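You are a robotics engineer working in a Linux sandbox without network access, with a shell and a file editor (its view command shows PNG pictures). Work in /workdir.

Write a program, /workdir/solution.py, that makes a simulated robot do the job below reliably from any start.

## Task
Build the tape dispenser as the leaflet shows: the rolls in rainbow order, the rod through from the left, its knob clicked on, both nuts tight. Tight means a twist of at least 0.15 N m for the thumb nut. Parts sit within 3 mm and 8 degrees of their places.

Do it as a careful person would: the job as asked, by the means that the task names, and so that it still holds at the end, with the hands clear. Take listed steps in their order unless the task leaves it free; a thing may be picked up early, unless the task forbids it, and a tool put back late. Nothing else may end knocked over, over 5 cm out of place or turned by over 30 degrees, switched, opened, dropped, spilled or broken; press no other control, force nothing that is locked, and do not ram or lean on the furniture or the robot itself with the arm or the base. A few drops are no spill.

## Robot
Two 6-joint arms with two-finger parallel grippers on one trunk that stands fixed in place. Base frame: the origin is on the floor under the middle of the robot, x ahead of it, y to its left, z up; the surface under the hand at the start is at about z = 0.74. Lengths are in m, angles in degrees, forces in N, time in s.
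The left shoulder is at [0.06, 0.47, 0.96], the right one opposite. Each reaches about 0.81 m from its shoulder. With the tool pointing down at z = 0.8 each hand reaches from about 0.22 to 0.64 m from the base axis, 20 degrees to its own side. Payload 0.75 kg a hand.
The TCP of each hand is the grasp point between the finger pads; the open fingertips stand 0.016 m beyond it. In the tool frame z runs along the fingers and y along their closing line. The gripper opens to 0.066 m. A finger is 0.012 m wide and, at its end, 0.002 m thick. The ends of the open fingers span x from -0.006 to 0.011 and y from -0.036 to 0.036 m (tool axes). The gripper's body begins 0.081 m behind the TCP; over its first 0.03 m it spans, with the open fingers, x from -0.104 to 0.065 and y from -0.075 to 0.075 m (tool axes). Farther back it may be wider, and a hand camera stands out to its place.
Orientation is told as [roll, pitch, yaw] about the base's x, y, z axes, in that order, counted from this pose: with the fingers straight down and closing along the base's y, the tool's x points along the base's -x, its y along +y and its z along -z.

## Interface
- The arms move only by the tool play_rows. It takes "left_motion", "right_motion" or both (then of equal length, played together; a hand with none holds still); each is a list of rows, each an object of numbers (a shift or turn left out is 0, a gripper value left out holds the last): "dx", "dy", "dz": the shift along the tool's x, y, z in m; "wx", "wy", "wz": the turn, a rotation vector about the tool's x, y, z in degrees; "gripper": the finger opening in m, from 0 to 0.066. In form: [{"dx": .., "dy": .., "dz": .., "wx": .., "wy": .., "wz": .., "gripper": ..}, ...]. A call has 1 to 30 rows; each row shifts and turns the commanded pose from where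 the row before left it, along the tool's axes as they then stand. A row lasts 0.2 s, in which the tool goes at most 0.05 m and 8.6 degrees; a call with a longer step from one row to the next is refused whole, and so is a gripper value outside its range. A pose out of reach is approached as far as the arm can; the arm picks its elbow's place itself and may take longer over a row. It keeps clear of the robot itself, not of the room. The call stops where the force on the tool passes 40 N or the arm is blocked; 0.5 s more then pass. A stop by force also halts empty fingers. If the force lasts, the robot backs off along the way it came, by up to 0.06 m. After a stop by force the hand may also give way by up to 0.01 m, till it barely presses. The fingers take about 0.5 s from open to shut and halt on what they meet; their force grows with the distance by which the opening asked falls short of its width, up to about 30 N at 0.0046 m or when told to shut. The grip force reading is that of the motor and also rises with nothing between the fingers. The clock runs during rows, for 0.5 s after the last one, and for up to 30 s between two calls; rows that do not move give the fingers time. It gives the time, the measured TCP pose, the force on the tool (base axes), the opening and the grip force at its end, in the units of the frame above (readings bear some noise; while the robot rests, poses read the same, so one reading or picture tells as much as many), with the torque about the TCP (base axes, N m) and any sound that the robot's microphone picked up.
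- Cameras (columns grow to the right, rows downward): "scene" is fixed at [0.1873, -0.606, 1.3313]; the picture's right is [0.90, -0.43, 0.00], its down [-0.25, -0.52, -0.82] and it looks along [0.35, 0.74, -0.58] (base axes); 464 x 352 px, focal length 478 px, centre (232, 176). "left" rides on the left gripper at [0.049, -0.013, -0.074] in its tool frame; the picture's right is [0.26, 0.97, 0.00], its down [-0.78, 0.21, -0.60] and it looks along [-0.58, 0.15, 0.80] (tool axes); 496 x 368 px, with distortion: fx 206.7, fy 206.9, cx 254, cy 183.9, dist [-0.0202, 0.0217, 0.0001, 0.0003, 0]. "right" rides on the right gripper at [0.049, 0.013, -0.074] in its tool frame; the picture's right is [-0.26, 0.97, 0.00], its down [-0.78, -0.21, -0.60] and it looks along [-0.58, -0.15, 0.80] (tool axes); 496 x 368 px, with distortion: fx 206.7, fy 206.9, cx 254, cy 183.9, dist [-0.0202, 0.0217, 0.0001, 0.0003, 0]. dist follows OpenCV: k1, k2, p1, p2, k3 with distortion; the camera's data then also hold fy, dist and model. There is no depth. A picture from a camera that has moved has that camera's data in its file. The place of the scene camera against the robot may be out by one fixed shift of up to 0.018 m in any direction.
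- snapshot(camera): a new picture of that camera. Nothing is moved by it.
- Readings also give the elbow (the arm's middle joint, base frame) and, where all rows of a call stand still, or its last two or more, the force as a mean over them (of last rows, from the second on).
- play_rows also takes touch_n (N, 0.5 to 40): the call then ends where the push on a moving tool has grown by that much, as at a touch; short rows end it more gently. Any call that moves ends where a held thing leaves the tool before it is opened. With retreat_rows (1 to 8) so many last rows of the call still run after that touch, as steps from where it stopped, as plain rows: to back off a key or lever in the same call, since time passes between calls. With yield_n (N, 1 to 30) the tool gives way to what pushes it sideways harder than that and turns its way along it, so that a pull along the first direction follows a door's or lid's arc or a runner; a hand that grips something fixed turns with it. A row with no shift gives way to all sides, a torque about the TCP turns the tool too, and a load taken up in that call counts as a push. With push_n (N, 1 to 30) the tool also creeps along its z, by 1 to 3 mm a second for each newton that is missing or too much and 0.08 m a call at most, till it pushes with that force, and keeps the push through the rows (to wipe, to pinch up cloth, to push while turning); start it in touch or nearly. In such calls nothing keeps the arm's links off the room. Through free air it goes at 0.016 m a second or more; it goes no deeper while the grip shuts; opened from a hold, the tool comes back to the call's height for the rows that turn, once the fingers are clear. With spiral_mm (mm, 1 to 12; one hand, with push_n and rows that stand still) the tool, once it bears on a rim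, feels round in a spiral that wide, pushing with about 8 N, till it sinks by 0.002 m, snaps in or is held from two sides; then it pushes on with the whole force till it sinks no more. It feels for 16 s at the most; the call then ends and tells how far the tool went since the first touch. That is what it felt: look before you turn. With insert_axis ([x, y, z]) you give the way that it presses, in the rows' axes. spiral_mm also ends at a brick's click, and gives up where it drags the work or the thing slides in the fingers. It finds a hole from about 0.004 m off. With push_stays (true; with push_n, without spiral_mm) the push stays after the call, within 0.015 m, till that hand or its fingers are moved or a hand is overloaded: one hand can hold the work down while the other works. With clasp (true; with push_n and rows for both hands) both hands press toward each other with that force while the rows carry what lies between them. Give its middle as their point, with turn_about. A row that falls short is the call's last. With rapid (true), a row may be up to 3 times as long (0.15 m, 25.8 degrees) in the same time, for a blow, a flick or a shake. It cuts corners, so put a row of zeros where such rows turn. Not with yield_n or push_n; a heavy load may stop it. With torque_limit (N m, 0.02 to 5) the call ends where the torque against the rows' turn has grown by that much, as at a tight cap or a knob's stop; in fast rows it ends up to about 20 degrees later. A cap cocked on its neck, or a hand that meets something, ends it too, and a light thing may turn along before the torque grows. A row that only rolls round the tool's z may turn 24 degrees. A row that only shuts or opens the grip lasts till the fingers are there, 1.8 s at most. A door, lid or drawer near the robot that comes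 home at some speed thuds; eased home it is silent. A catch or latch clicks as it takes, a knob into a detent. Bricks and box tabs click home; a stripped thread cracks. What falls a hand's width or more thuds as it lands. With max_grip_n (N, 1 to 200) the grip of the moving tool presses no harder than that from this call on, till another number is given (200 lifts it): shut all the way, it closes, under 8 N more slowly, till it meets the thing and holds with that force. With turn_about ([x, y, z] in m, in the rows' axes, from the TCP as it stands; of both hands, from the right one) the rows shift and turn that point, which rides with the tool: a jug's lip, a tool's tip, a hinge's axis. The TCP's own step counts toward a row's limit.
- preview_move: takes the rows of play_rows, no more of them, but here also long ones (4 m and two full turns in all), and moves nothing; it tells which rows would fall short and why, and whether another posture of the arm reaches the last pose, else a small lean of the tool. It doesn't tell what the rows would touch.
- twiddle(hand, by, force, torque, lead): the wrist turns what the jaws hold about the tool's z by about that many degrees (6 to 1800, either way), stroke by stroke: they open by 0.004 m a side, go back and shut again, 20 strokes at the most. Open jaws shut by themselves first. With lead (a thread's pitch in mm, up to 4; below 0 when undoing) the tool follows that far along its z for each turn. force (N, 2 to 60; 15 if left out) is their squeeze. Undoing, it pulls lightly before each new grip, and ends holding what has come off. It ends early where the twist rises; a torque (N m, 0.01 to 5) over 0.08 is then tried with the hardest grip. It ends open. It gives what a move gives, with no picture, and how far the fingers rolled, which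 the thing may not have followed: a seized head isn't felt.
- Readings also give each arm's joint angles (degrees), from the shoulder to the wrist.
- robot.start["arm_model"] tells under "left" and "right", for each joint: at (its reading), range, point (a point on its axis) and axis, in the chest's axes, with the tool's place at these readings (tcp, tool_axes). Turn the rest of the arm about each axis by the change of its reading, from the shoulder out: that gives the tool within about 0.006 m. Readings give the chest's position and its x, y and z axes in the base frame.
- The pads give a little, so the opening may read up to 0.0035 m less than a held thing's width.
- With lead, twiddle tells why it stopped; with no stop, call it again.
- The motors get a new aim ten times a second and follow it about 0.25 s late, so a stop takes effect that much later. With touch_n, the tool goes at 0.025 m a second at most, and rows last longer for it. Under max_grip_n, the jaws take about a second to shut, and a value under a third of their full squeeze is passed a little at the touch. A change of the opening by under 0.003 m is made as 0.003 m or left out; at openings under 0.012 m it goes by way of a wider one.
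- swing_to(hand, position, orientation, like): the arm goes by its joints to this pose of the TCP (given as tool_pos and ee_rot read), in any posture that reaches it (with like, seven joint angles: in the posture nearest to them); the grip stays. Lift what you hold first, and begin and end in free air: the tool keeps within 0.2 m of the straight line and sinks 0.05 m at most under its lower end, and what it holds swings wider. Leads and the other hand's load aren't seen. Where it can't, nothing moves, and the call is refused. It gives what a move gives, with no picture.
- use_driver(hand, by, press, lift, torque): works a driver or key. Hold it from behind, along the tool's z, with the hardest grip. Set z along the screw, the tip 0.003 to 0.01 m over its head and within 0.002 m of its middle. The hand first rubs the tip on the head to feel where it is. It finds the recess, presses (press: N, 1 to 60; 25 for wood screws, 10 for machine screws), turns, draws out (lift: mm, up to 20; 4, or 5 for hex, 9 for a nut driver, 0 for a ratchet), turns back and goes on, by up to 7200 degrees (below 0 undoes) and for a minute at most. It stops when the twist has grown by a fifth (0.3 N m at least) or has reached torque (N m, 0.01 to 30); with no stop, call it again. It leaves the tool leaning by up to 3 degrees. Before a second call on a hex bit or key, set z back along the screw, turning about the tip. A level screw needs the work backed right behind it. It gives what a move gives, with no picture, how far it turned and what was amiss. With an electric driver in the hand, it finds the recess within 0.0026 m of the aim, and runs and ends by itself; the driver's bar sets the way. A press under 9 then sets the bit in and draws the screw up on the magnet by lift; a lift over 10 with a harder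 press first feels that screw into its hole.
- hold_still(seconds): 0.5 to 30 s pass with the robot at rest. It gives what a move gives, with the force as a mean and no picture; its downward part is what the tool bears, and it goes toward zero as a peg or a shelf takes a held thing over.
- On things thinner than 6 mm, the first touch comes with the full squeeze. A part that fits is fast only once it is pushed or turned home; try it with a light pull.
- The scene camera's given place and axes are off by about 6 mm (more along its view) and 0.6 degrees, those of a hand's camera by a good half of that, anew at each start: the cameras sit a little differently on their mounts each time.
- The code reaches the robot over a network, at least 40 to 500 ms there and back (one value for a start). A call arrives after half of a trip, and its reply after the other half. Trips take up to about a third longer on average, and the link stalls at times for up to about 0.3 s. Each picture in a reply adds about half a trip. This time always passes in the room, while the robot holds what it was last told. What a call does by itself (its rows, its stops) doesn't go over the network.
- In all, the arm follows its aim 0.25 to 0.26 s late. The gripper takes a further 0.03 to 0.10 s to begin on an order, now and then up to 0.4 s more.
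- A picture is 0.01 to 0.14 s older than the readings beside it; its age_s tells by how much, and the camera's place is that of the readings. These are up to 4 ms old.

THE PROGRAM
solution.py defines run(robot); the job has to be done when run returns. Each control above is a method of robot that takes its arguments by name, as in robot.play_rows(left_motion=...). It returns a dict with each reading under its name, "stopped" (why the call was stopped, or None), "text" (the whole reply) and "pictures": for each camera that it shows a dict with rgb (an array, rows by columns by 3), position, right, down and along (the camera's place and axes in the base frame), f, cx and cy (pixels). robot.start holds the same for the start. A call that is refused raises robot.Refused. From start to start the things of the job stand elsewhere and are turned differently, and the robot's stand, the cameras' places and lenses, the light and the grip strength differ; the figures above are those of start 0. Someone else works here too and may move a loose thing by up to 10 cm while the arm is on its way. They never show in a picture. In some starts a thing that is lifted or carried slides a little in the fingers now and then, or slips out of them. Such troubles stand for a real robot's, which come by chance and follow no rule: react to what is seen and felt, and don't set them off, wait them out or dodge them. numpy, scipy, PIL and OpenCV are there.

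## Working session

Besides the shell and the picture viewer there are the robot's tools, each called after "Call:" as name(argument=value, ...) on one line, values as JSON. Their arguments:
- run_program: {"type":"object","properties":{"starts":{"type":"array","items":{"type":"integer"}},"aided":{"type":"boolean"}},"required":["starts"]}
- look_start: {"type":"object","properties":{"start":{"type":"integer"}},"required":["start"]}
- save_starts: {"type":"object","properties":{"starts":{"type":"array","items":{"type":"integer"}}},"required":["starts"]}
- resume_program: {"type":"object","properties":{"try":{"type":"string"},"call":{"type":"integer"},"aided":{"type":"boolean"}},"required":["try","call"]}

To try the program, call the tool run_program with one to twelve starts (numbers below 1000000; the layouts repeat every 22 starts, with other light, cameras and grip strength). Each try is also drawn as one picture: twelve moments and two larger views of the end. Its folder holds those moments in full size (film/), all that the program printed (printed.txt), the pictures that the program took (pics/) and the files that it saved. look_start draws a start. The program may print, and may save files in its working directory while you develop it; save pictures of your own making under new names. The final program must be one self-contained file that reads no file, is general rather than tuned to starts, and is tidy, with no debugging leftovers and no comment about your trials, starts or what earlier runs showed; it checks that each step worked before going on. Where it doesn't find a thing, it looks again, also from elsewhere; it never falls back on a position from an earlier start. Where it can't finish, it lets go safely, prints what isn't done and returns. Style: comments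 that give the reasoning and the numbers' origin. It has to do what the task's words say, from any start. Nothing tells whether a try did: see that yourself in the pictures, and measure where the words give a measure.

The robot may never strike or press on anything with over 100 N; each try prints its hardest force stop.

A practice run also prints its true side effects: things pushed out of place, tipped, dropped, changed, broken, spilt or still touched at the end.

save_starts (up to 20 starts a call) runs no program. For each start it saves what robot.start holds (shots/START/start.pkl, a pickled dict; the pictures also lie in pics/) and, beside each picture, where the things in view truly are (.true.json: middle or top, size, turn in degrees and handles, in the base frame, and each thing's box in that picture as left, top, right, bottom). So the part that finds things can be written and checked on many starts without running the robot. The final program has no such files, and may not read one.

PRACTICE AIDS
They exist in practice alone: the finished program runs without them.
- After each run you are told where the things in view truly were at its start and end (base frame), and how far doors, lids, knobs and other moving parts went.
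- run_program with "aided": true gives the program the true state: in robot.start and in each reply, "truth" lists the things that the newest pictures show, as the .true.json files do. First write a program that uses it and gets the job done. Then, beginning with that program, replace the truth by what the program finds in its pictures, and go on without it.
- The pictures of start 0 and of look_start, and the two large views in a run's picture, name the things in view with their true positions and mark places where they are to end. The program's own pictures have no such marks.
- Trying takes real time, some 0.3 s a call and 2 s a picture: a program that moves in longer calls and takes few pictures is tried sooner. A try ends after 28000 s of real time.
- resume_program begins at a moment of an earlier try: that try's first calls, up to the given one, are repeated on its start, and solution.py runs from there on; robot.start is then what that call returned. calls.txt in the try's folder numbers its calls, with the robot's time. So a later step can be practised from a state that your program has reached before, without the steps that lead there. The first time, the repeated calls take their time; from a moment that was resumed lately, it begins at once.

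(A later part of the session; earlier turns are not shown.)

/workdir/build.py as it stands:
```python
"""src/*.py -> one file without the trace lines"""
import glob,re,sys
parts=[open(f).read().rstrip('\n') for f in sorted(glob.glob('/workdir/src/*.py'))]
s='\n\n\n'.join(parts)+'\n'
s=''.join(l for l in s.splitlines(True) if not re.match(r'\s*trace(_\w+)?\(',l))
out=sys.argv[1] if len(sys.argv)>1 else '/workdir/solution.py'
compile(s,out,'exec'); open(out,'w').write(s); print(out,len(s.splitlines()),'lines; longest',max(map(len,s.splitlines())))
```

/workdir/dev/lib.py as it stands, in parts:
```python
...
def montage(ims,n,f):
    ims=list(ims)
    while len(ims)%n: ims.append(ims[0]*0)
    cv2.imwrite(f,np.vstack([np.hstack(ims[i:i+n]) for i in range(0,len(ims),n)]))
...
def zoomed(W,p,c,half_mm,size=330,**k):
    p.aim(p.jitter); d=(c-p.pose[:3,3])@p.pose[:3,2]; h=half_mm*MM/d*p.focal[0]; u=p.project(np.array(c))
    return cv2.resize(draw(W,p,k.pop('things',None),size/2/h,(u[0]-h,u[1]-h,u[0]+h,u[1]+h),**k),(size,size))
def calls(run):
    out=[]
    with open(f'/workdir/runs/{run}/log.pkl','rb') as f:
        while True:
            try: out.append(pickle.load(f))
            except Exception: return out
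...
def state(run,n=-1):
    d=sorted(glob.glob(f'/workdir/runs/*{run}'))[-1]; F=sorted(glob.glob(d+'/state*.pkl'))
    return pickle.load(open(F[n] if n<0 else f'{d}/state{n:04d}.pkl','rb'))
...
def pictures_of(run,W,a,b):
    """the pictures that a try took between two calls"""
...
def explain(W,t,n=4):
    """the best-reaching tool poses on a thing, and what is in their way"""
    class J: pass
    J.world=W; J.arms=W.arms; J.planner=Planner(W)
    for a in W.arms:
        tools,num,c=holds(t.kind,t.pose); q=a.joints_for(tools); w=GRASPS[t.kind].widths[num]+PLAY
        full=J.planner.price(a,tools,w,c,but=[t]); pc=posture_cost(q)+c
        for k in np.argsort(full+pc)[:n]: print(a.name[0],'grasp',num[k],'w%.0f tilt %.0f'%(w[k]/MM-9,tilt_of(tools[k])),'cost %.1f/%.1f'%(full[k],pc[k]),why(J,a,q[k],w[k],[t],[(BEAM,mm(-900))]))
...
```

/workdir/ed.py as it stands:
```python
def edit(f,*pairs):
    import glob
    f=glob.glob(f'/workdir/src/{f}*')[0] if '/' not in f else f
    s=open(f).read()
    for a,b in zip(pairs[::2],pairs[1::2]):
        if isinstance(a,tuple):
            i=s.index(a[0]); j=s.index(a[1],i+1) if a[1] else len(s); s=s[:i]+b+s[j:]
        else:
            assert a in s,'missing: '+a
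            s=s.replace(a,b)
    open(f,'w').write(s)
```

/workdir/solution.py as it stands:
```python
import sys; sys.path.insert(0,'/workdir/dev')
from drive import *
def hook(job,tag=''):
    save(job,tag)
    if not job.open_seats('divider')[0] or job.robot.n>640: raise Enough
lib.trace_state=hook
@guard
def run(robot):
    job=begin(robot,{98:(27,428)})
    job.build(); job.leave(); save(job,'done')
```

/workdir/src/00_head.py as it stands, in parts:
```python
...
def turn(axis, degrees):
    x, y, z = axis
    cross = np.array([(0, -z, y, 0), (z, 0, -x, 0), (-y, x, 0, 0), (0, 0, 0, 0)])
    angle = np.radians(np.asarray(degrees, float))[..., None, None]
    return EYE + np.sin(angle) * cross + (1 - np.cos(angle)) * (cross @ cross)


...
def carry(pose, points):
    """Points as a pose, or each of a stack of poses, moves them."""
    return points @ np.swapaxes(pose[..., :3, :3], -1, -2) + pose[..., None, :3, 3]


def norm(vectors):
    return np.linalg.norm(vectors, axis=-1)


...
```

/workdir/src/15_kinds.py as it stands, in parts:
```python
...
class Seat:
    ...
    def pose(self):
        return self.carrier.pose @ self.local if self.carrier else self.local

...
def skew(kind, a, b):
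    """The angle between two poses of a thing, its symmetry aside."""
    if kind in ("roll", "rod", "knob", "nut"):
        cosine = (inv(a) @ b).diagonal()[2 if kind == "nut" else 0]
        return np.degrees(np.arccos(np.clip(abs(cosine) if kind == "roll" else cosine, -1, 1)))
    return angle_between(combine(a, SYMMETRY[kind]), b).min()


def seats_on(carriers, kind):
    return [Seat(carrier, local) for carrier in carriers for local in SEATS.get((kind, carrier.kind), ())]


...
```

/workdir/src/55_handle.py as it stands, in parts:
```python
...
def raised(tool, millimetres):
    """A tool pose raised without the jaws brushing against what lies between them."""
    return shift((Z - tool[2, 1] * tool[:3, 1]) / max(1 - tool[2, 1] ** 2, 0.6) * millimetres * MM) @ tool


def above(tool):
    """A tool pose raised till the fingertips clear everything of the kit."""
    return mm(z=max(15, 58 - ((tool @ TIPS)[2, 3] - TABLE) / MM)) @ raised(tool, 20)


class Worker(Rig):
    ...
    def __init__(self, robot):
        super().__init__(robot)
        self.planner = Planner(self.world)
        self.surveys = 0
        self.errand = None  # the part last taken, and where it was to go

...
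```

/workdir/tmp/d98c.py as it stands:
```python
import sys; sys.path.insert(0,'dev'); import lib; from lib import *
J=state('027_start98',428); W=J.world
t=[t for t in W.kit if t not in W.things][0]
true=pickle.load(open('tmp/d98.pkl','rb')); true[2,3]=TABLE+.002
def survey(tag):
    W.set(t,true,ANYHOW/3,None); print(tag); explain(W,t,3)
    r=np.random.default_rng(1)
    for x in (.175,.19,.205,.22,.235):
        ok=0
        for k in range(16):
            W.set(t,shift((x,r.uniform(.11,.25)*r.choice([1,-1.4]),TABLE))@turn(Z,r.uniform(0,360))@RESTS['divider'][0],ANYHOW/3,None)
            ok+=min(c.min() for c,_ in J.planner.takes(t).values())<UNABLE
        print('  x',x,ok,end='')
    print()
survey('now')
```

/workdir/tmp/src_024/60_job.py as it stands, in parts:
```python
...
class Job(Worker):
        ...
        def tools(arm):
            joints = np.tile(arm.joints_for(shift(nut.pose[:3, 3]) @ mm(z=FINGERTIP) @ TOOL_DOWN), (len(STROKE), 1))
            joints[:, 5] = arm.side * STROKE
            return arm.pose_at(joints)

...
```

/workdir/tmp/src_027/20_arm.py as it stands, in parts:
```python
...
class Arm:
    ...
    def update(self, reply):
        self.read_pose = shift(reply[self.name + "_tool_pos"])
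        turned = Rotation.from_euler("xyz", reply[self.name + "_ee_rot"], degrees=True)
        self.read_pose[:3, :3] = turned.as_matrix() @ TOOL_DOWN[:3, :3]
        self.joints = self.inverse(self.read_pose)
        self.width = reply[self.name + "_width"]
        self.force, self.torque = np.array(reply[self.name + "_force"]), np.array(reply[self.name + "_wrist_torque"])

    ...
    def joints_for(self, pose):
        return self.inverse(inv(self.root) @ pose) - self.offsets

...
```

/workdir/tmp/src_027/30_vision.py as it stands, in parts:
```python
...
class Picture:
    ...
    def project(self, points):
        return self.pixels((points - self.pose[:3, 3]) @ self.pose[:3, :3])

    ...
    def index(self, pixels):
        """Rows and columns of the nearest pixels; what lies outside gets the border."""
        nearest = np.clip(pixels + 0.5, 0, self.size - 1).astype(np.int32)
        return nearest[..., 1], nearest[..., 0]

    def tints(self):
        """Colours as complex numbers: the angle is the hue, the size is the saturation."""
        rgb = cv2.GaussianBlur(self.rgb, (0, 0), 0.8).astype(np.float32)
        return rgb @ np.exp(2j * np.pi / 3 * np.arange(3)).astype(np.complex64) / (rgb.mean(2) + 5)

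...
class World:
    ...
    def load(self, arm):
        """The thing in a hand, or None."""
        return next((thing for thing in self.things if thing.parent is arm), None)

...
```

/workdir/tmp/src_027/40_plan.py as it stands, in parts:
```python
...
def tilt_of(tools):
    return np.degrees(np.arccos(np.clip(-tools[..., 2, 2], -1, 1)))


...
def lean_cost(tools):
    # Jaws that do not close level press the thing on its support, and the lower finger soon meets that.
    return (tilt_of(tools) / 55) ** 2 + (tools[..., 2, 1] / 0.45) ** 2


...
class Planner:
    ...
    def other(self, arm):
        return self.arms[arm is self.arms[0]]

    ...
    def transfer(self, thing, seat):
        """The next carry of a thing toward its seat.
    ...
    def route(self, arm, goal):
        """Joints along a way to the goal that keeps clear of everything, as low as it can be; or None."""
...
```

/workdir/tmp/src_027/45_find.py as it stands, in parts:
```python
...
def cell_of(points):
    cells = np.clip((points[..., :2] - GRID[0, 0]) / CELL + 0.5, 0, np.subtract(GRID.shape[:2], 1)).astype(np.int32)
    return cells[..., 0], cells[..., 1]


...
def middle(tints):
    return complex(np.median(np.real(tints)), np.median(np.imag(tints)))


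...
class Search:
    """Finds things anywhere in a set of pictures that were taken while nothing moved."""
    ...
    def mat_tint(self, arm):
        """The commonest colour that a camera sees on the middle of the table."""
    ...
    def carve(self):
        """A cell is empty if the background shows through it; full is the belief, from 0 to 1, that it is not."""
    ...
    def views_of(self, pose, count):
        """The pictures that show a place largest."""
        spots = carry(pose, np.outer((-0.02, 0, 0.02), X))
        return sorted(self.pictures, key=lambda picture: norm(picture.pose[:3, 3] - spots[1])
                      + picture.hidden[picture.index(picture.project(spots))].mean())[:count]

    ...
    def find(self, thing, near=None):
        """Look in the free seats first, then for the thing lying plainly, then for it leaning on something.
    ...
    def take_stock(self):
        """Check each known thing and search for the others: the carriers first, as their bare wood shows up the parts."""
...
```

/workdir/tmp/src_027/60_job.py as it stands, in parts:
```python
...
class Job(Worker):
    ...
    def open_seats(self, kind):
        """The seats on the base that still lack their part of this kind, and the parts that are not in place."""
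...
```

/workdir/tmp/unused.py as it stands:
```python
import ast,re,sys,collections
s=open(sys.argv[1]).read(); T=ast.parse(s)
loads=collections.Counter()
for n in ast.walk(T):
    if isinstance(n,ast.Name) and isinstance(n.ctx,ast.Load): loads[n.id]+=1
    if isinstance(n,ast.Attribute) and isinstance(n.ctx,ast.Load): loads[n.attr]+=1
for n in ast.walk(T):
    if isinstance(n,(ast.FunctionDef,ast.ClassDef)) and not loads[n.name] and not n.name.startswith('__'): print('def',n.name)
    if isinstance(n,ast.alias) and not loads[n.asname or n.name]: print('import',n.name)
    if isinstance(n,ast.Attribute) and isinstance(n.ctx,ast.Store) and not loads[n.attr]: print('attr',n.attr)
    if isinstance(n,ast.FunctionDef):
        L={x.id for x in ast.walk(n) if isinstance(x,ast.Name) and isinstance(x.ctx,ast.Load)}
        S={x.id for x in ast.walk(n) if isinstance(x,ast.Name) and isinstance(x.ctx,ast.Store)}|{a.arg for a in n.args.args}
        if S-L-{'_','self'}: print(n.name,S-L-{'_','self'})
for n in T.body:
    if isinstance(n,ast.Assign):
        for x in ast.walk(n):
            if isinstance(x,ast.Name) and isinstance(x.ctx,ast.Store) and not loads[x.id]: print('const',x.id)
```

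```bash
cd /workdir && cat > tmp/d98d.py <<'E'
import sys; sys.path.insert(0,'dev'); import lib; from lib import *
L0=calls('027_start98'); L1=calls('028_start98')
print(len(L1),L1[0]['name'],L1[1]['name'])
LL=L0[:428]+L1
lib.calls=lambda run:LL
def setup(n,a):
    J=state('028_start98',n); W=J.world
    P=pictures_of('028_start98',W,a,n+1)
    t=[t for t in W.kit if t not in W.things][0]
    return J,W,P,t
true=pickle.load(open('tmp/d98.pkl','rb'))
if __name__=='__main__':
    J,W,P,t=setup(493,429); print(len(P))
    S=Search(W,P); S.carve()
    c=cell_of(true[:3,3]); np.set_printoptions(precision=1)
    print(S.full[0][:c[0]+10,c[1]-9:c[1]+10][::-1]); print(S.seen[:c[0]+10,c[1]].astype(int))
    V=S.views_of(true,8)
    W.set(t,true,ANYHOW,None); print(S.fit(t,V),len(t.shape.edges),t.pose[:3,3]/MM)
    montage([zoomed(W,p,t.pose[:3,3],70) for p in V],4,'tmp/a.png')
E
python tmp/d98d.py
```

```text
248 start play_rows
28
[[ 0.0  0.0  0.0  0.0  0.0  0.0  0.0  0.0  0.0  0.0  0.0  0.0  0.0  0.0  0.0  0.0  0.0  0.0  0.0]
 [ 0.0  0.0  0.0  0.0  0.0  0.0  0.0  0.0  0.0  0.0  0.0  0.0  0.0  0.0  0.0  0.0  0.0  0.0  0.0]
 [ 0.0  0.0  0.0  0.0  0.0  0.0  0.0  0.0  0.0  0.0  0.0  0.0  0.0  0.0  0.0  0.0  0.0  0.0  0.0]
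 [ 0.0  0.0  0.0  0.0  0.0  0.0  0.0  0.0  0.0  0.0  0.0  0.0  0.0  0.0  0.0  0.0  0.0  0.0  0.0]
 [ 0.0  0.0  0.0  0.0  0.0  0.0  0.0  0.0  0.0  0.0  0.0  0.0  0.0  0.0  0.0  0.0  0.0  0.0  0.0]
 [ 0.0  0.0  0.0  0.0  0.0  0.0  0.0  0.0  0.0  0.0  0.0  0.0  0.0  0.0  0.0  0.0  0.0  0.0  0.0]
 [ 0.0  0.0  0.0  0.0  0.0  0.0  0.0  0.0  0.0  0.0  0.0  0.0  0.0  0.0  0.0  0.0  0.0  0.0  0.0]
 [ 0.0  0.0  0.0  0.0  0.0  0.0  0.0  0.0  0.0  0.0  0.0  0.0  0.0  0.0  0.0  0.0  0.0  0.0  0.0]
 [ 0.0  0.0  0.0  0.0  0.0  0.0  0.0  0.0  0.0  0.0  0.0  0.0  0.0  0.0  0.0  0.0  0.0  0.0  0.0]
 [ 0.0  0.0  0.0  0.0  0.0  0.0  0.0  0.0  0.0  0.0  0.0  0.0  0.0  0.0  0.0  0.0  0.0  0.0  0.0]
 [ 0.0  0.0  0.0  0.0  0.0  0.0  0.0  0.0  0.0  0.0  0.0  0.0  0.0  0.0  0.0  0.0  0.0  0.0  0.0]
 [ 0.0  0.0  0.0  0.0  0.0  0.0  0.0  0.0  0.0  0.0  0.0  0.0  0.0  0.0  0.0  0.0  0.0  0.0  0.0]
 [ 0.0  0.0  0.0  0.0  0.0  0.0  0.0  0.0  0.0  0.0  0.0  0.0  0.0  0.0  0.0  0.0  0.0  0.0  0.0]
 [ 1.0  1.0  1.0  1.0  1.0  1.0  1.0  1.0  1.0  1.0  1.0  1.0  1.0  1.0  1.0  1.0  1.0  1.0  1.0]
 [ 1.0  1.0  1.0  1.0  1.0  1.0  1.0  1.0  1.0  1.0  1.0  1.0  1.0  1.0  1.0  1.0  1.0  1.0  1.0]
 [ 1.0  1.0  1.0  1.0  1.0  1.0  1.0  1.0  1.0  1.0  1.0  1.0  1.0  1.0  1.0  1.0  1.0  1.0  1.0]
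 [ 1.0  1.0  1.0  1.0  1.0  1.0  1.0  1.0  1.0  1.0  1.0  1.0  1.0  1.0  1.0  1.0  1.0  1.0  1.0]
 [ 1.0  1.0  1.0  1.0  1.0  1.0  1.0  1.0  1.0  1.0  1.0  1.0  1.0  1.0  1.0  1.0  1.0  1.0  1.0]
 [ 1.0  1.0  1.0  1.0  1.0  1.0  1.0  1.0  1.0  1.0  1.0  1.0  1.0  1.0  1.0  1.0  1.0  1.0  1.0]]
[ 0  0  0  0  0  1  1  1  1  1  1  1  1  1  1  1  1  1  1]
(np.float64(0.9473684210526315), np.float64(589.0)) 120 [ 194.9  114.8  741.4]
```

View /workdir/tmp/a.png

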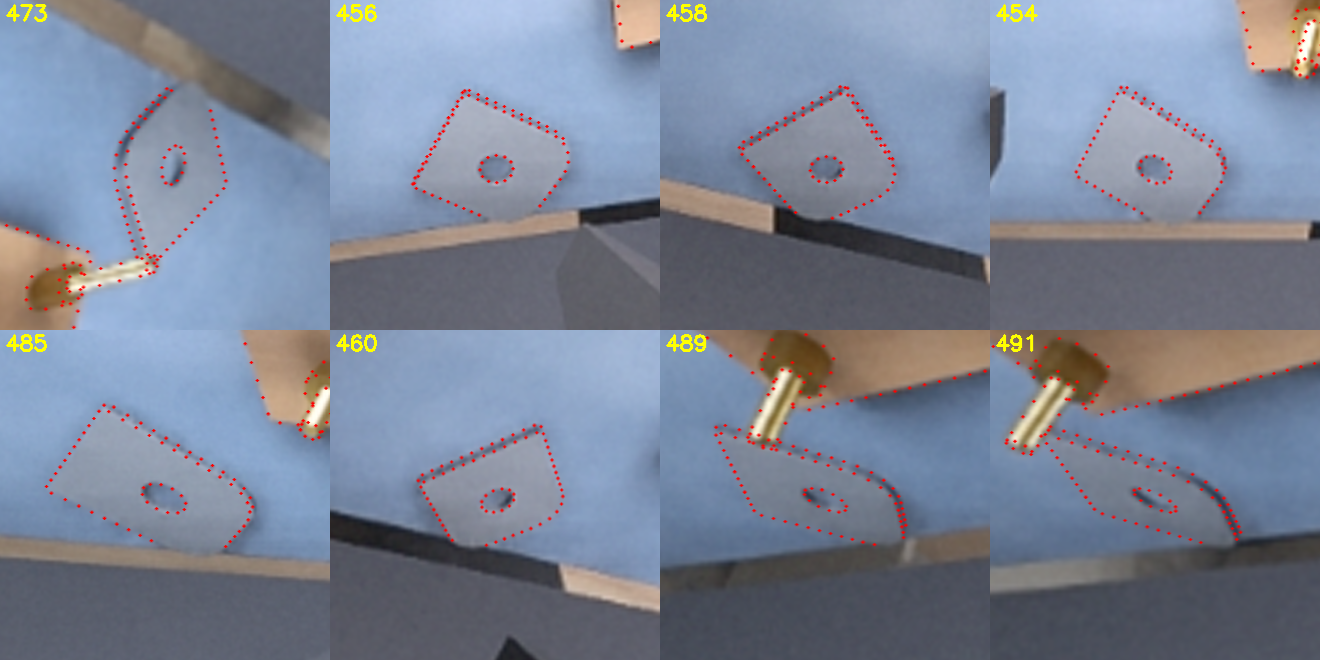

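```bash
cd /workdir && cat > tmp/d98e.py <<'E'
import sys; sys.path.insert(0,'tmp'); from d98d import *
J,W,P,t=setup(493,429); S=Search(W,P)
print(W.mat)
pts=carry(true,np.array([(0,y,z) for y in(-15,15) for z in (-15,15)])*MM)
for p in S.views_of(true,8):
    print(p.i,p.arm.name,np.round((p.tints()/S.mat_tint(p.arm))[p.index(p.project(pts))],2))
G=np.insert(GRID,2,TABLE+.002,2)
R=np.array([np.where(p.hidden|(p.rgb[...,2]>=250),np.nan,(p.tints()/S.mat_tint(p.arm)).real)[p.index(p.project(G))] for p in P])
ims=[]
for q in (50,80):
    m=np.nan_to_num(np.nanpercentile(R,q,axis=0))
    ims.append(cv2.resize(cv2.applyColorMap((np.clip((m-.4)/1.0,0,1)*255).astype('u1'),cv2.COLORMAP_JET)[::-1,::-1],None,fx=2.4,fy=2.4,interpolation=0))
montage(ims,2,'tmp/a.png')
E
python tmp/d98e.py 2>&1 | grep -v Warn; grep -h "nowhere" runs/02[3-7]_start*/out.txt | sort | uniq -c; grep -l "divider is nowhere" runs/02[3-7]_start*/out.txt
```

```text
  return fnb._ureduce(a,
248 start play_rows
{<lib.Arm object at 0x7fd5718806e0>: np.complex64(-0.21613833-0.17969401j), <lib.Arm object at 0x7fd571835810>: np.complex64(-0.27012712-0.20366275j)}
473 right [ 0.63-0.00j  0.65+0.04j  0.60+0.00j  0.60+0.01j]
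456 left [ 0.53+0.06j  0.53+0.06j  0.50+0.02j  0.53+0.03j]
458 left [ 0.53+0.06j  0.54+0.03j  0.54+0.08j  0.57+0.06j]
454 left [ 0.54+0.04j  0.55+0.04j  0.48+0.06j  0.54+0.05j]
485 right [ 0.65+0.01j  0.65+0.03j  0.60+0.01j  0.61+0.02j]
460 left [ 0.56+0.03j  0.53+0.08j  0.56+0.07j  0.58+0.05j]
489 right [ 0.63+0.02j  0.58+0.03j  0.62+0.03j  0.63+0.02j]
491 right [ 0.65+0.02j  0.59-0.00j  0.63+0.03j  0.63+0.03j]
      9 Looking again: a divider is nowhere to be seen
      3 Looking again: a nut is nowhere to be seen
      1 Looking again: a roll is nowhere to be seen
      1 Looking again: the rod or its knob is nowhere to be seen
runs/027_start98/out.txt
```

View /workdir/tmp/a.png

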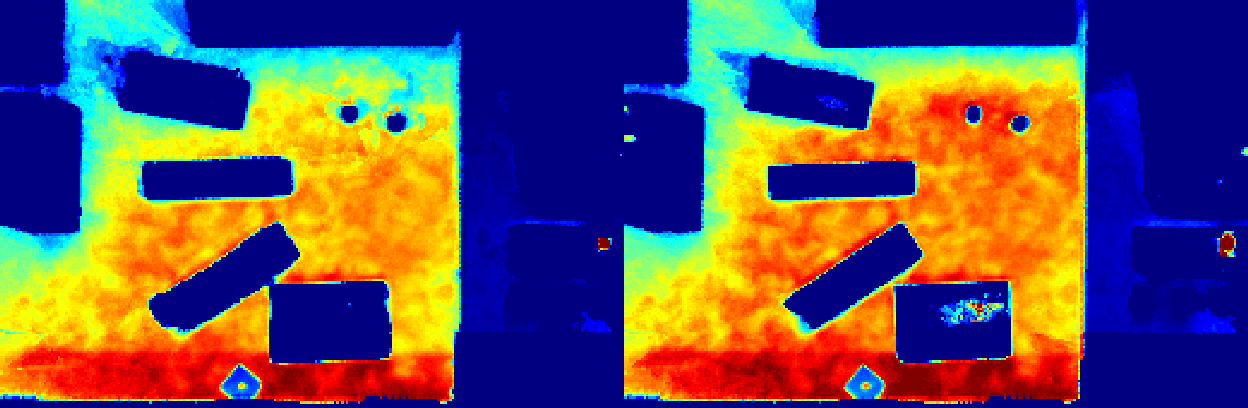

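```bash
cd /workdir && python - <<'E'
from ed import edit
edit('45','''    def __init__(self, world, pictures):
        self.world, self.pictures = world, pictures
''','''    def __init__(self, world, pictures, palest=0.54):
        self.world, self.pictures = world, pictures
        self.palest = palest  # the least share of the mat's usual saturation that counts as mat
''','(np.abs(relative.real - 1.12) < 0.58)','(relative.real > self.palest) & (relative.real < 1.7)',
'''        # The search has used each picture many times over''','''        if len(world.things) < len(world.kit):  # in bluish shade, a grey part passes for a pale patch of the mat
            stricter = Search(world, self.pictures, palest=0.8)
            stricter.carve()
            for thing in world.kit[len(CARRIERS):]:
                if thing not in world.things:
                    stricter.find(thing)
        # The search has used each picture many times over''')
E
cat > tmp/d98f.py <<'E'
import sys; sys.path.insert(0,'tmp'); from d98d import *
for n,a in ((493,429),(553,494),(615,554),(675,616)):
    J,W,P,t=setup(n,a); t0=time.time(); Search(W,P).take_stock()
    print(n,len(W.things),t.pose[:3,3]/MM,'%.0f s'%(time.time()-t0))
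    if t in W.things:
        seats,things=J.open_seats('divider'); t0=time.time()
        cost,arm,tool,width,place=J.planner.transfer(t,seats[0])
        print('  ',cost,arm.name,tilt_of(tool),width,place and place.local[:3,3],'%.0f s'%(time.time()-t0))
        for a_ in W.arms: a_.joints=PARK
        print('   route',J.planner.route(arm,above(tool)) is not None, why(J,arm,arm.joints_for(above(tool)),WIDE,[t]))
        for h in (0,10,20): print('   ',h,why(J,arm,arm.joints_for(raised(tool,h)),width+PLAY,[t]))
        pickle.dump((J,t,arm,tool,width,place),open('tmp/d98f.pkl','wb'))
E
python tmp/d98f.py
```

```text
248 start play_rows
493 22 [ 195.11  114.20  741.89] 34 s
   19.72562918010895 left 20.098885162615183 0.02516606874731851 [ 0.45  0.24  0.74] 2 s
   route True [59.9 27.1 100.3 19.7 66.9 -129.7] beam 4.1
    0 [59.9 36.6 101.2 22.0 57.1 -134.1] base 9.7, beam 2.1
    10 [59.9 35.2 101.3 21.6 58.3 -133.5] beam 4.7
    20 [59.9 33.8 101.3 21.3 59.6 -132.9] beam 4.9
553 22 [ 195.26  113.81  741.80] 37 s
   20.55684685097993 left 19.675205173379645 0.02516606874731851 [ 0.45  0.24  0.74] 2 s
   route True [60.1 27.0 100.3 19.3 66.7 -128.9] beam 4.2
    0 [60.1 36.4 101.3 21.6 56.9 -133.3] base 9.8, beam 2.0
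    10 [60.1 35.1 101.4 21.2 58.1 -132.7] beam 4.6
    20 [60.1 33.7 101.3 20.9 59.3 -132.1] beam 5.0
615 22 [ 195.13  114.23  741.98] 34 s
   19.363617742040073 left 35.11140760355611 0.02516606874731851 [ 0.45  0.24  0.74] 2 s
   route True [54.3 33.7 94.1 29.8 78.4 -138.5] beam 4.5
    0 [54.2 43.2 93.9 31.4 70.4 -143.6] base 5.6, beam 7.1
    10 [54.2 41.8 94.2 31.1 71.4 -142.9] base 7.6, beam 7.0
    20 [54.3 40.5 94.3 30.9 72.4 -142.3] beam 5.1
675 22 [ 195.25  113.86  741.93] 29 s
   19.781804760153193 left 19.743858948232006 0.02516606874731851 [ 0.45  0.24  0.74] 2 s
   route True [60.1 27.0 100.2 19.4 66.7 -129.2] beam 4.2
    0 [60.1 36.5 101.2 21.6 57.0 -133.6] base 9.8, beam 2.1
    10 [60.1 35.1 101.3 21.3 58.2 -133.0] beam 4.7
    20 [60.1 33.8 101.3 20.9 59.4 -132.4] beam 5.0
```

```bash
cd /workdir && cat dry; sed -i 's/job.robot.n>640/job.robot.n>570/' solution.py; (nohup nice ./dry > tmp/dry.txt 2>&1 &)
```

```text
#!/bin/bash
export OMP_NUM_THREADS=1 OPENBLAS_NUM_THREADS=1
python tmp/fake.py 0 1 2 3 4 5 6 7 8 9 10 > tmp/o1.txt 2>&1 & python tmp/fake.py 11 12 13 14 15 16 17 18 19 20 21 > tmp/o2.txt 2>&1; wait; cat tmp/o1.txt tmp/o2.txt | sed 's/ The dispenser is built./;/' | cut -c1-150 | tr '\n' ' '
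```

Call:
resume_program(try="027_start98", call=428, aided=true)

```text
start 98: the program ran to its end; ended at 1253 s after 144 calls; force stops 0; side effects: none; picture: runs/029_start98/film.png
truly, at the start (base frame, m): dispenser base middle [0.492, -0.085, 0.767], turned 2.0 degrees; end plate middle [0.322, 0.209, 0.776], turned -55.0 degrees; end plate middle [0.428, 0.056, 0.776], turned -55.0 degrees; divider middle [0.339, 0.183, 0.772], turned -55.0 degrees; divider middle [0.357, 0.158, 0.772], turned -55.0 degrees; divider middle [0.375, 0.133, 0.772], turned -55.0 degrees; divider middle [0.393, 0.107, 0.772], turned -55.0 degrees; divider middle [0.411, 0.082, 0.772], turned -55.0 degrees; spotted tape roll middle [0.533, 0.158, 0.769], turned -87.0 degrees; spotted tape roll middle [0.427, 0.298, 0.747], turned -126.0 degrees; spotted tape roll middle [0.537, 0.09, 0.769], turned -87.0 degrees; spotted tape roll middle [0.551, 0.328, 0.761], turned -100.0 degrees; spotted tape roll middle [0.535, 0.124, 0.769], turned -87.0 degrees; spotted tape roll middle [0.531, 0.192, 0.769], turned -87.0 degrees; dispenser rod middle [0.698, 0.21, 0.762], turned 170.0 degrees; tear bar middle [0.652, 0.219, 0.762], turned -100.0 degrees
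truly, at the end (base frame, m): dispenser base middle [0.304, -0.027, 0.767], turned -87.0 degrees; end plate middle [0.322, 0.209, 0.776], turned -55.0 degrees; end plate middle [0.428, 0.056, 0.776], turned -55.0 degrees; divider middle [0.196, 0.118, 0.742], turned 53.0 degrees; divider middle [0.325, 0.026, 0.772], turned -87.0 degrees; divider middle [0.328, -0.026, 0.772], turned -87.0 degrees; divider middle [0.329, -0.052, 0.772], turned -87.0 degrees; divider middle [0.33, -0.078, 0.772], turned -88.0 degrees; spotted tape roll middle [0.325, 0.039, 0.771], turned -87.0 degrees; spotted tape roll middle [0.326, 0.012, 0.771], turned -87.0 degrees; spotted tape roll middle [0.327, -0.013, 0.771], turned -87.0 degrees; spotted tape roll middle [0.328, -0.038, 0.771], turned -87.0 degrees; spotted tape roll middle [0.331, -0.091, 0.771], turned -87.0 degrees; dispenser rod middle [0.698, 0.21, 0.762], turned 170.0 degrees; tear bar middle [0.652, 0.219, 0.762], turned -100.0 degrees; rod knob middle [0.538, 0.057, 0.761], turned -81.0 degrees
```

```bash
cd /workdir; R=029 W=190 ./p 98 428 700 | grep -v stock | head -50; cat tmp/dry.txt
```

```text
#428 resumed left [-0.0 0.0 -0.0 -0.0 0.0 -0.0]
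#428 resumed right [-0.0 0.0 -0.1 0.0 -0.0 -0.0]
#493 == STATE survey t=1069 cpu=35 mem=296
#493 fetch divider left 19.3 lean 35 to None [450.0 270.0 742.0]
#496 see l divider 0.91/54 d0.5,1.1
#506 grip divider [1.2 -1.1 2.5 -0.3 -0.2 0.3] width 21.8 of 25
 #507 play_rows {'stopped': 'stopped in row 4 (left hand): the held thing left the tool; the commanded pose is now the measured one'}
Looking again: the divider has left the fingers
#508 == STATE trouble t=1128 cpu=37 mem=296
#572 == STATE survey t=1253 cpu=62 mem=298
0 518 calls 33s; 1 552 calls 33s; 2 567 calls 29s; 3 558 calls 34s; 4 576 calls 32s; 5 585 calls 57s; 6 571 calls 39s; 7 547 calls 33s; 8 Looking again: a nut is nowhere to be seen Looking again: a nut is nowhere to be seen Looking again: a nut is nowhere to be seen 9 511 calls 30s; 10 550 calls 53s; 11 557 calls 34s; 12 516 calls 22s; 13 Looking again: the right hand finds no clear way 523 calls 25s; 14 553 calls 42s; 15 555 calls 35s; 16 559 calls 53s; 17 553 calls 34s; 18 567 calls 35s; 19 572 calls 28s; 20 528 calls 26s; 21 547 calls 50s; 
```

```bash
cd /workdir && cat > tmp/d98g.py <<'E'
import sys; sys.path.insert(0,'dev'); import lib; from lib import *
L=[None]*428+calls('029_start98')
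J=state('029_start98',508); A=J.arms[0]
for n in range(494,510):
    r=L[n]['r']
    if 'left_tool_pos' not in r: continue
    A.update(r); d=[t for t in r.get('truth',[]) if t['name']=='divider' and t['centre'][0]<.25]
    print(n,L[n]['name'],f1((A.pose@mm(PAD_X,0,FINGERTIP))[:3,3]/MM),'w %.1f'%(A.width/MM),f1(A.force),r['left_grip_force'],[(t['centre'],t['yaw'],t['tilt']) for t in d])
J=state('029_start98',572); W=J.world
seats,things=J.open_seats('divider'); print(len(things))
for t in things: print(t.pose[:3,3]/MM); explain(W,t,5)
E
python tmp/d98g.py | grep -v "^r "; grep -B3 -A6 "width 1[0-9].[0-9] of 2[013]$" runs/02[3-7]_start*/out.txt | grep -v "stock\|see" | grep -i -B1 -A3 "grip divider" | cut -c1-170 | head -50
```

```text
494 play_rows [236.8 122.4 847.4] w 66.1 [-8.2 10.6 1.4] 0.1 [([0.192, 0.116, 0.742], -130.0, 90)]
495 play_rows [197.1 94.7 816.2] w 66.1 [-7.0 12.4 3.5] 0.1 [([0.192, 0.116, 0.742], -130.0, 90)]
497 play_rows [197.1 95.5 750.2] w 33.9 [-6.9 9.4 6.1] 0.0 [([0.192, 0.116, 0.742], -130.0, 90)]
498 play_rows [195.8 95.9 743.8] w 34.2 [-0.4 4.5 10.3] 0.7 [([0.193, 0.115, 0.742], 59.0, 90)]
499 play_rows [195.9 95.9 743.5] w 33.9 [4.9 -3.0 6.7] 0.0 [([0.193, 0.115, 0.742], 59.0, 90)]
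500 play_rows [196.0 95.4 743.7] w 34.2 [-2.4 4.6 9.7] 0.8 [([0.193, 0.115, 0.742], 25.0, 90)]
501 play_rows [196.1 95.7 743.5] w 33.9 [1.0 3.4 8.2] 0.1 [([0.193, 0.115, 0.742], 38.0, 90)]
502 play_rows [196.5 95.2 743.7] w 34.4 [-2.8 3.5 9.6] 1.4 [([0.193, 0.115, 0.742], 27.0, 90)]
503 play_rows [196.4 95.4 743.8] w 34.2 [-5.3 6.5 11.4] 0.1 [([0.193, 0.115, 0.742], 24.0, 90)]
504 play_rows [196.3 95.6 743.5] w 33.9 [4.7 -1.6 7.4] 0.1 [([0.193, 0.115, 0.742], 23.0, 90)]
505 play_rows [196.3 95.5 743.6] w 34.2 [0.3 2.2 10.5] 1.2 [([0.193, 0.115, 0.742], 32.0, 90)]
506 play_rows [195.7 95.5 743.8] w 21.8 [2.8 -1.4 11.0] 32.9 [([0.196, 0.114, 0.742], 68.0, 90)]
507 play_rows [194.0 96.9 756.8] w 0.0 [-3.4 5.1 1.0] 24.0 [([0.196, 0.118, 0.742], 53.0, 90)]
508 hold_still [194.1 96.8 756.9] w 0.0 [-3.4 3.4 -0.1] 23.9 [([0.196, 0.118, 0.742], 53.0, 90)]
509 play_rows [192.6 98.1 812.0] w 0.0 [-0.6 1.2 -8.1] 24.3 [([0.196, 0.118, 0.742], 53.0, 90)]
1
[ 200.81  117.08  741.96]
l grasp 105 w25 tilt 35 cost 1.7/0.8 [51.8 41.2 98.3 27.4 71.3 -150.5] base 5.7, plate rack 6.2, end plate 5.7, beam 7.6
l grasp 103 w25 tilt 20 cost 3.1/0.5 [57.1 33.8 106.9 20.0 56.6 -142.4] base 9.2, beam 2.4
l grasp 104 w25 tilt 35 cost 6.3/0.5 [51.4 41.9 97.5 27.2 71.5 29.3] base 5.7, plate rack 0.7, end plate 4.0, beam 3.1, table 7.1
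l grasp 86 w20 tilt 35 cost 1009.9/0.9 [48.8 34.0 114.9 55.0 47.4 -134.1] plate rack 8.5, end plate 3.8, beam -0.6
l grasp 87 w20 tilt 35 cost 1011.9/0.7 [48.1 34.4 114.9 55.0 47.4 45.1] plate rack 0.9, end plate -10.0, beam -1.4, table 7.3
runs/025_start57/out.txt-#348 fetch divider right 12.0 lean 1 to None [420.0 -150.0 742.0]
runs/025_start57/out.txt:#354    grip divider [0.0 0.6 0.2 -0.1 -0.1 0.0] width 19.4 of 23
runs/025_start57/out.txt-#367    rests divider [0.3 -0.5 -0.6 0.7 -0.3 0.2]
runs/025_start57/out.txt-#367 fetch divider right 7.2 lean 40 to base [52.0 24.0 33.0]
runs/025_start57/out.txt-#381    grip divider [2.3 -1.4 1.9 -0.2 -0.5 0.1] width 48.9 of 50
--
runs/025_start65/out.txt-#935 == STATE survey t=1697 cpu=129 mem=253
runs/025_start65/out.txt-#935 fetch divider left 35.3 lean 20 to None [240.0 90.0 742.0]
runs/025_start65/out.txt:#947    grip divider [-0.5 -1.3 0.6 -0.1 0.5 0.2] width 17.0 of 20
runs/025_start65/out.txt-#960    rests divider [-0.4 -0.8 -3.6 -0.3 0.0 -0.6]
runs/025_start65/out.txt-#960 fetch divider right 21.8 lean 20 to None [450.0 -90.0 742.0]
runs/025_start65/out.txt:#969    grip divider [-0.8 0.6 1.0 0.4 0.5 -0.0] width 17.0 of 20
runs/025_start65/out.txt-#982    rests divider [0.2 -1.1 -0.2 0.6 0.5 -0.2]
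runs/025_start65/out.txt-#982 fetch divider right 15.3 lean 50 to base [52.0 24.0 33.0]
runs/025_start65/out.txt-#996    grip divider [2.5 1.8 2.1 -0.5 -0.7 -0.2] width 49.2 of 50
--
runs/025_start71/out.txt-#497 == STATE survey t=947 cpu=128 mem=269
runs/025_start71/out.txt-#497 fetch divider left 6.7 lean 0 to None None
runs/025_start71/out.txt:#504    grip divider [-0.3 -0.0 0.6 -0.2 -0.2 -0.1] width 18.7 of 21
runs/025_start71/out.txt-Looking again: the divider had to be laid out anew
runs/025_start71/out.txt-#511 == STATE trouble t=1005 cpu=130 mem=269
runs/025_start71/out.txt-#556 == STATE survey t=1088 cpu=147 mem=269
```

```bash
cd /workdir && python - <<'E'
from ed import edit
edit('40','''    return tools[able], numbers[able], lean_cost(tools[able])
''','''    wedging = 20 * grasps.flat[numbers] * (kind in PLATES)  # a finger that leans in a plate's hole pushes it off
    return tools[able], numbers[able], (lean_cost(tools) * (1 + wedging))[able]
''')
E
python tmp/d98c.py | grep -v "^r "; sed -i 's/job.robot.n>570/job.robot.n>500/' solution.py
```

```text
now
l grasp 98 w25 tilt 20 cost 6.4/3.0 [60.2 36.2 101.7 21.7 56.5 -133.6] base 9.8, beam 1.9
l grasp 96 w25 tilt 35 cost 9.5/8.7 [54.4 42.7 94.5 31.3 69.7 -143.5] base 5.0, beam 6.4
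l grasp 97 w25 tilt 35 cost 12.7/8.4 [54.0 43.4 93.8 31.1 69.9 36.3] base 4.9, plate rack 1.4, divider 9.8, beam 1.5, table 7.8
  x 0.175 0  x 0.19 13  x 0.205 16  x 0.22 16  x 0.235 16
```

Call:
resume_program(try="027_start98", call=428, aided=true)

```text
start 98: the program ran to its end; ended at 1255 s after 145 calls; force stops 0; side effects: none; picture: runs/030_start98/film.png
truly, at the start (base frame, m): dispenser base middle [0.492, -0.085, 0.767], turned 2.0 degrees; end plate middle [0.322, 0.209, 0.776], turned -55.0 degrees; end plate middle [0.428, 0.056, 0.776], turned -55.0 degrees; divider middle [0.339, 0.183, 0.772], turned -55.0 degrees; divider middle [0.357, 0.158, 0.772], turned -55.0 degrees; divider middle [0.375, 0.133, 0.772], turned -55.0 degrees; divider middle [0.393, 0.107, 0.772], turned -55.0 degrees; divider middle [0.411, 0.082, 0.772], turned -55.0 degrees; spotted tape roll middle [0.533, 0.158, 0.769], turned -87.0 degrees; spotted tape roll middle [0.427, 0.298, 0.747], turned -126.0 degrees; spotted tape roll middle [0.537, 0.09, 0.769], turned -87.0 degrees; spotted tape roll middle [0.551, 0.328, 0.761], turned -100.0 degrees; spotted tape roll middle [0.535, 0.124, 0.769], turned -87.0 degrees; spotted tape roll middle [0.531, 0.192, 0.769], turned -87.0 degrees; dispenser rod middle [0.698, 0.21, 0.762], turned 170.0 degrees; tear bar middle [0.652, 0.219, 0.762], turned -100.0 degrees
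truly, at the end (base frame, m): dispenser base middle [0.304, -0.027, 0.767], turned -87.0 degrees; end plate middle [0.322, 0.209, 0.776], turned -55.0 degrees; end plate middle [0.428, 0.056, 0.776], turned -55.0 degrees; divider middle [0.203, 0.123, 0.742], turned 54.0 degrees; divider middle [0.325, 0.026, 0.772], turned -87.0 degrees; divider middle [0.328, -0.026, 0.772], turned -87.0 degrees; divider middle [0.329, -0.052, 0.772], turned -87.0 degrees; divider middle [0.33, -0.078, 0.772], turned -88.0 degrees; spotted tape roll middle [0.325, 0.039, 0.771], turned -87.0 degrees; spotted tape roll middle [0.326, 0.012, 0.771], turned -87.0 degrees; spotted tape roll middle [0.327, -0.013, 0.771], turned -87.0 degrees; spotted tape roll middle [0.328, -0.038, 0.771], turned -87.0 degrees; spotted tape roll middle [0.331, -0.091, 0.771], turned -87.0 degrees; dispenser rod middle [0.698, 0.21, 0.762], turned 170.0 degrees; tear bar middle [0.652, 0.219, 0.762], turned -100.0 degrees; rod knob middle [0.538, 0.057, 0.761], turned -81.0 degrees
```

```bash
cd /workdir; R=030 W=190 ./p 98 428 700 | grep -v stock | head -30; ls runs/030_start98 | grep state; sed -i "s/029_start98/030_start98/g; s/state('030_start98',508)/state('030_start98',-2)/; s/state('030_start98',572)/state('030_start98',-1)/" tmp/d98g.py; python tmp/d98g.py | grep -v "^r "
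```

```text
#428 resumed left [-0.0 0.0 -0.0 -0.0 0.0 -0.0]
#428 resumed right [-0.0 0.0 -0.1 0.0 -0.0 -0.0]
#493 == STATE survey t=1069 cpu=34 mem=295
#493 fetch divider left 25.9 lean 20 to None [450.0 240.0 742.0]
#496 see l divider 0.93/70 d0.5,0.2
#507 grip divider [0.4 -1.5 1.7 -0.6 -0.4 0.0] width 23.2 of 25
 #508 play_rows {'stopped': 'stopped in row 4 (left hand): the held thing left the tool; the commanded pose is now the measured one'}
Looking again: the divider has left the fingers
#509 == STATE trouble t=1130 cpu=36 mem=295
#573 == STATE survey t=1254 cpu=64 mem=299
state0493.pkl
state0509.pkl
state0573.pkl
494 play_rows [228.8 115.5 841.3] w 66.1 [-6.0 10.6 2.5] 0.0 [([0.192, 0.116, 0.742], -130.0, 90)]
495 play_rows [197.0 95.5 815.8] w 66.1 [-5.9 10.8 2.9] 0.1 [([0.192, 0.116, 0.742], -130.0, 90)]
497 play_rows [193.1 100.5 747.7] w 33.9 [-5.2 9.8 5.0] 0.0 [([0.192, 0.116, 0.742], -130.0, 90)]
498 play_rows [194.4 97.4 747.4] w 33.9 [1.6 -1.5 -6.2] 0.0 [([0.192, 0.116, 0.742], -130.0, 90)]
499 play_rows [195.9 93.8 742.0] w 34.2 [-6.0 11.0 7.1] 0.2 [([0.194, 0.115, 0.742], 59.0, 90)]
500 play_rows [196.1 93.8 742.2] w 34.2 [-3.3 4.7 3.1] 1.1 [([0.194, 0.115, 0.742], 59.0, 90)]
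501 play_rows [196.2 94.0 742.0] w 33.9 [6.5 -11.3 5.8] 0.0 [([0.194, 0.114, 0.742], 59.0, 90)]
502 play_rows [196.2 94.1 742.0] w 34.2 [0.5 1.5 4.1] 0.6 [([0.194, 0.114, 0.742], 59.0, 90)]
503 play_rows [195.8 94.5 742.0] w 33.9 [-1.0 0.4 7.0] 0.0 [([0.194, 0.114, 0.742], 59.0, 90)]
504 play_rows [195.8 94.8 741.9] w 34.2 [3.6 -1.5 4.3] 0.7 [([0.194, 0.114, 0.742], 59.0, 90)]
505 play_rows [195.9 94.7 742.0] w 34.2 [-2.6 3.1 8.5] 0.4 [([0.194, 0.114, 0.742], 59.0, 90)]
506 play_rows [195.9 94.6 742.0] w 34.2 [-3.5 3.1 8.0] 0.2 [([0.194, 0.114, 0.742], 59.0, 90)]
507 play_rows [195.7 94.0 742.3] w 23.2 [0.4 -3.3 8.6] 32.5 [([0.194, 0.112, 0.742], 75.0, 90)]
508 play_rows [194.1 96.3 754.3] w 0.0 [1.2 -1.1 0.4] 25.5 [([0.203, 0.123, 0.742], 54.0, 90)]
509 hold_still [194.0 96.3 754.2] w 0.0 [0.7 -0.5 0.4] 24.9 [([0.203, 0.123, 0.742], 54.0, 90)]
1
[ 205.95  120.26  741.80]
l grasp 98 w25 tilt 20 cost 4.7/3.0 [59.1 36.9 100.2 19.6 58.7 -138.1] beam 3.1
l grasp 96 w25 tilt 35 cost 9.8/8.7 [53.8 44.0 91.7 28.1 73.0 -146.3] base 6.7, plate rack 9.7, end plate 8.1, beam 7.5
l grasp 97 w25 tilt 35 cost 13.4/8.4 [53.4 44.8 90.9 27.9 73.2 33.5] base 2.2, plate rack 1.1, end plate 6.7, divider 8.3, beam 3.5, table 7.7
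l grasp 74 w50 tilt 40 cost 1016.1/0.9 [45.1 34.5 119.0 62.4 49.0 35.7] plate rack -2.7, end plate -3.4, beam -2.6, table 2.7
l grasp 157 w54 tilt 40 cost 1016.5/0.5 [60.5 53.8 74.1 9.9 94.0 10.8] base -2.5, divider -9.8, yellow roll -3.1, red roll -7.5, blue roll 8.9, orange roll -8.7, green roll 2.6, beam -2.8, table 2.3
```

```bash
cd /workdir && python - <<'E'
from ed import edit
edit('40','''    wedging = 20 * grasps.flat[numbers] * (kind in PLATES)  # a finger that leans in a plate's hole pushes it off
    return tools[able], numbers[able], (lean_cost(tools) * (1 + wedging))[able]
''','''    return tools[able], numbers[able], (lean_cost(tools) + grasps.risks[numbers])[able]
''',"and a cost for leaning.","and its cost.")
edit('15','''    rounded_corner = np.degrees(np.arctan2(top - 15, 10)), np.hypot(top - 15, 10) + 15
    leans = np.add.outer((-90, 90), (-35, -20, 0, 20, 35)).ravel()
    for angle, edge in ((0, 25), rounded_corner, (90, top), (-90, -PLATE_FOOT)):
        # A fingertip in the hole bears 4.7 mm off its middle.
        grasps.add(turn(X, angle) @ mm(y=(edge + 4.7) / 2), leans, thickness / 3, edge - 4.7, UNABLE, flat=True)
''','''    corner = np.degrees(np.arctan2(top - 15, 10)), np.hypot(top - 15, 10) + 15
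    for (angle, edge), lean in itertools.product(((0, 25), corner, (90, top), (-90, -PLATE_FOOT)), (-35, -20, 0, 20, 35)):
        # A fingertip in the hole bears 4.7 mm off its middle. A steep lean or a rounded corner gives a poor hold.
        grasps.add(turn(X, angle) @ mm(y=(edge + 4.7) / 2), (lean - 90, lean + 90), thickness / 3, edge - 4.7, UNABLE,
                   flat=True, risk=(lean / 20) ** 4 + 8 * (angle % 90 > 0))
''','self.widths, self.costs, self.flat = np.zeros((3, 0))','self.widths, self.costs, self.flat, self.risks = np.zeros((4, 0))',
'askew=0, flat=False):','askew=0, flat=False, risk=0.0):',
'''flat says that it has to lie on its face for this grasp.
''','''flat says that it has to lie on its face for this grasp;
        risk is the cost of taking it so.
''',
'''        self.widths, self.costs, self.flat = np.c_[[self.widths, self.costs, self.flat], np.tile([[width * MM], [cost], [flat]], len(poses))]
''','''        columns = np.tile([[width * MM], [cost], [flat], [risk]], len(poses))
        self.widths, self.costs, self.flat, self.risks = np.c_[[self.widths, self.costs, self.flat, self.risks], columns]
''')
edit('10','''        return np.vstack([hull.points + np.sign(millimetres) * np.clip(hull.centre - hull.points, *np.multiply((-MM, MM), abs(millimetres)))
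                          for hull in self.hulls])
''','''        way = abs(millimetres) * MM
        return np.vstack([hull.points + np.sign(millimetres) * np.clip(hull.centre - hull.points, -way, way) for hull in self.hulls])
''')
edit('45','''        margins = np.array([min(0.02 + 0.01 * norm((found - pose)[:3, 3]) / MM + 0.01 * skew(thing.kind, found, pose), 0.3) for found in poses])
''','''        offsets = np.array([norm((found - pose)[:3, 3]) / MM + skew(thing.kind, found, pose) for found in poses])
        margins = np.minimum(0.02 + 0.01 * offsets, 0.3)
''','''        seat = next((seat for seat in seats_on(world.things, thing.kind) if seat.carrier is thing.parent and seat.has(thing, 13, 30)), None)
''','''        seat = next((seat for seat in seats_on(world.things, thing.kind)
                     if seat.carrier is thing.parent and seat.has(thing, 13, 30)), None)
''','''                others = [other for other in world.things if other is not thing and (other.kind == thing.kind or seat and thing.kind == "roll")]
''','''                others = [other for other in world.things
                          if other is not thing and (other.kind == thing.kind or seat and thing.kind == "roll")]
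''')
E
cp -r src tmp/src_031; python build.py && python tmp/unused.py solution.py; wc -l solution.py; awk 'length>134' solution.py | wc -l; grep -n "trace\|open(\|pickle\|print(" solution.py; time ./dry
```

```text
/workdir/solution.py 2605 lines; longest 137
2605 solution.py
4
95:    trace = np.einsum("...ij,...ij->...", a[..., :3, :3], b[..., :3, :3])
96:    return np.degrees(np.arccos(np.clip((trace - 1) / 2, -1, 1)))
2585:                print("Looking again:", trouble)
2599:        print("Not done: " + ", ".join(undone) if undone else "The dispenser is built.")
0 518 calls 28s; 1 552 calls 35s; 2 567 calls 37s; 3 558 calls 34s; 4 576 calls 36s; 5 585 calls 38s; 6 571 calls 40s; 7 547 calls 35s; 8 Looking again: a nut is nowhere to be seen Looking again: a nut is nowhere to be seen Looking again: a nut is nowhere to be seen 9 511 calls 24s; 10 550 calls 28s; 11 557 calls 43s; 12 516 calls 25s; 13 Looking again: the right hand finds no clear way 523 calls 42s; 14 553 calls 35s; 15 555 calls 28s; 16 559 calls 29s; 17 553 calls 23s; 18 567 calls 30s; 19 572 calls 30s; 20 528 calls 25s; 21 547 calls 41s; 
real	6m1.529s
user	11m43.133s
sys	0m3.934s
```

```bash
cd /workdir && python build.py && python -c "import solution" && head -12 solution.py && cp solution.py tmp/solution_031.py; df -h /workdir | tail -1
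```

```text
/workdir/solution.py 2605 lines; longest 137
"""Build the paper tape dispenser of the leaflet.

The parts have under a millimetre of play, while the arms are read several millimetres off. So a
survey with the hands' cameras finds the kit by its edges and, from the same pictures, the arms' errors.
The base is slid to where both hands reach it. One hand then brings each part while the other watches
it go in. After any trouble, and at the end, the table is surveyed anew and the work goes on from what is seen.

Lengths are in m and angles in degrees, except inside 6-vectors ("twists": a shift, then a
rotation vector in radians). Shapes are drawn in mm. Poses are 4x4 matrices, often stacked.
"""
import itertools
from contextlib import suppress
/dev/vda        252G   26G   56G  33% /
```

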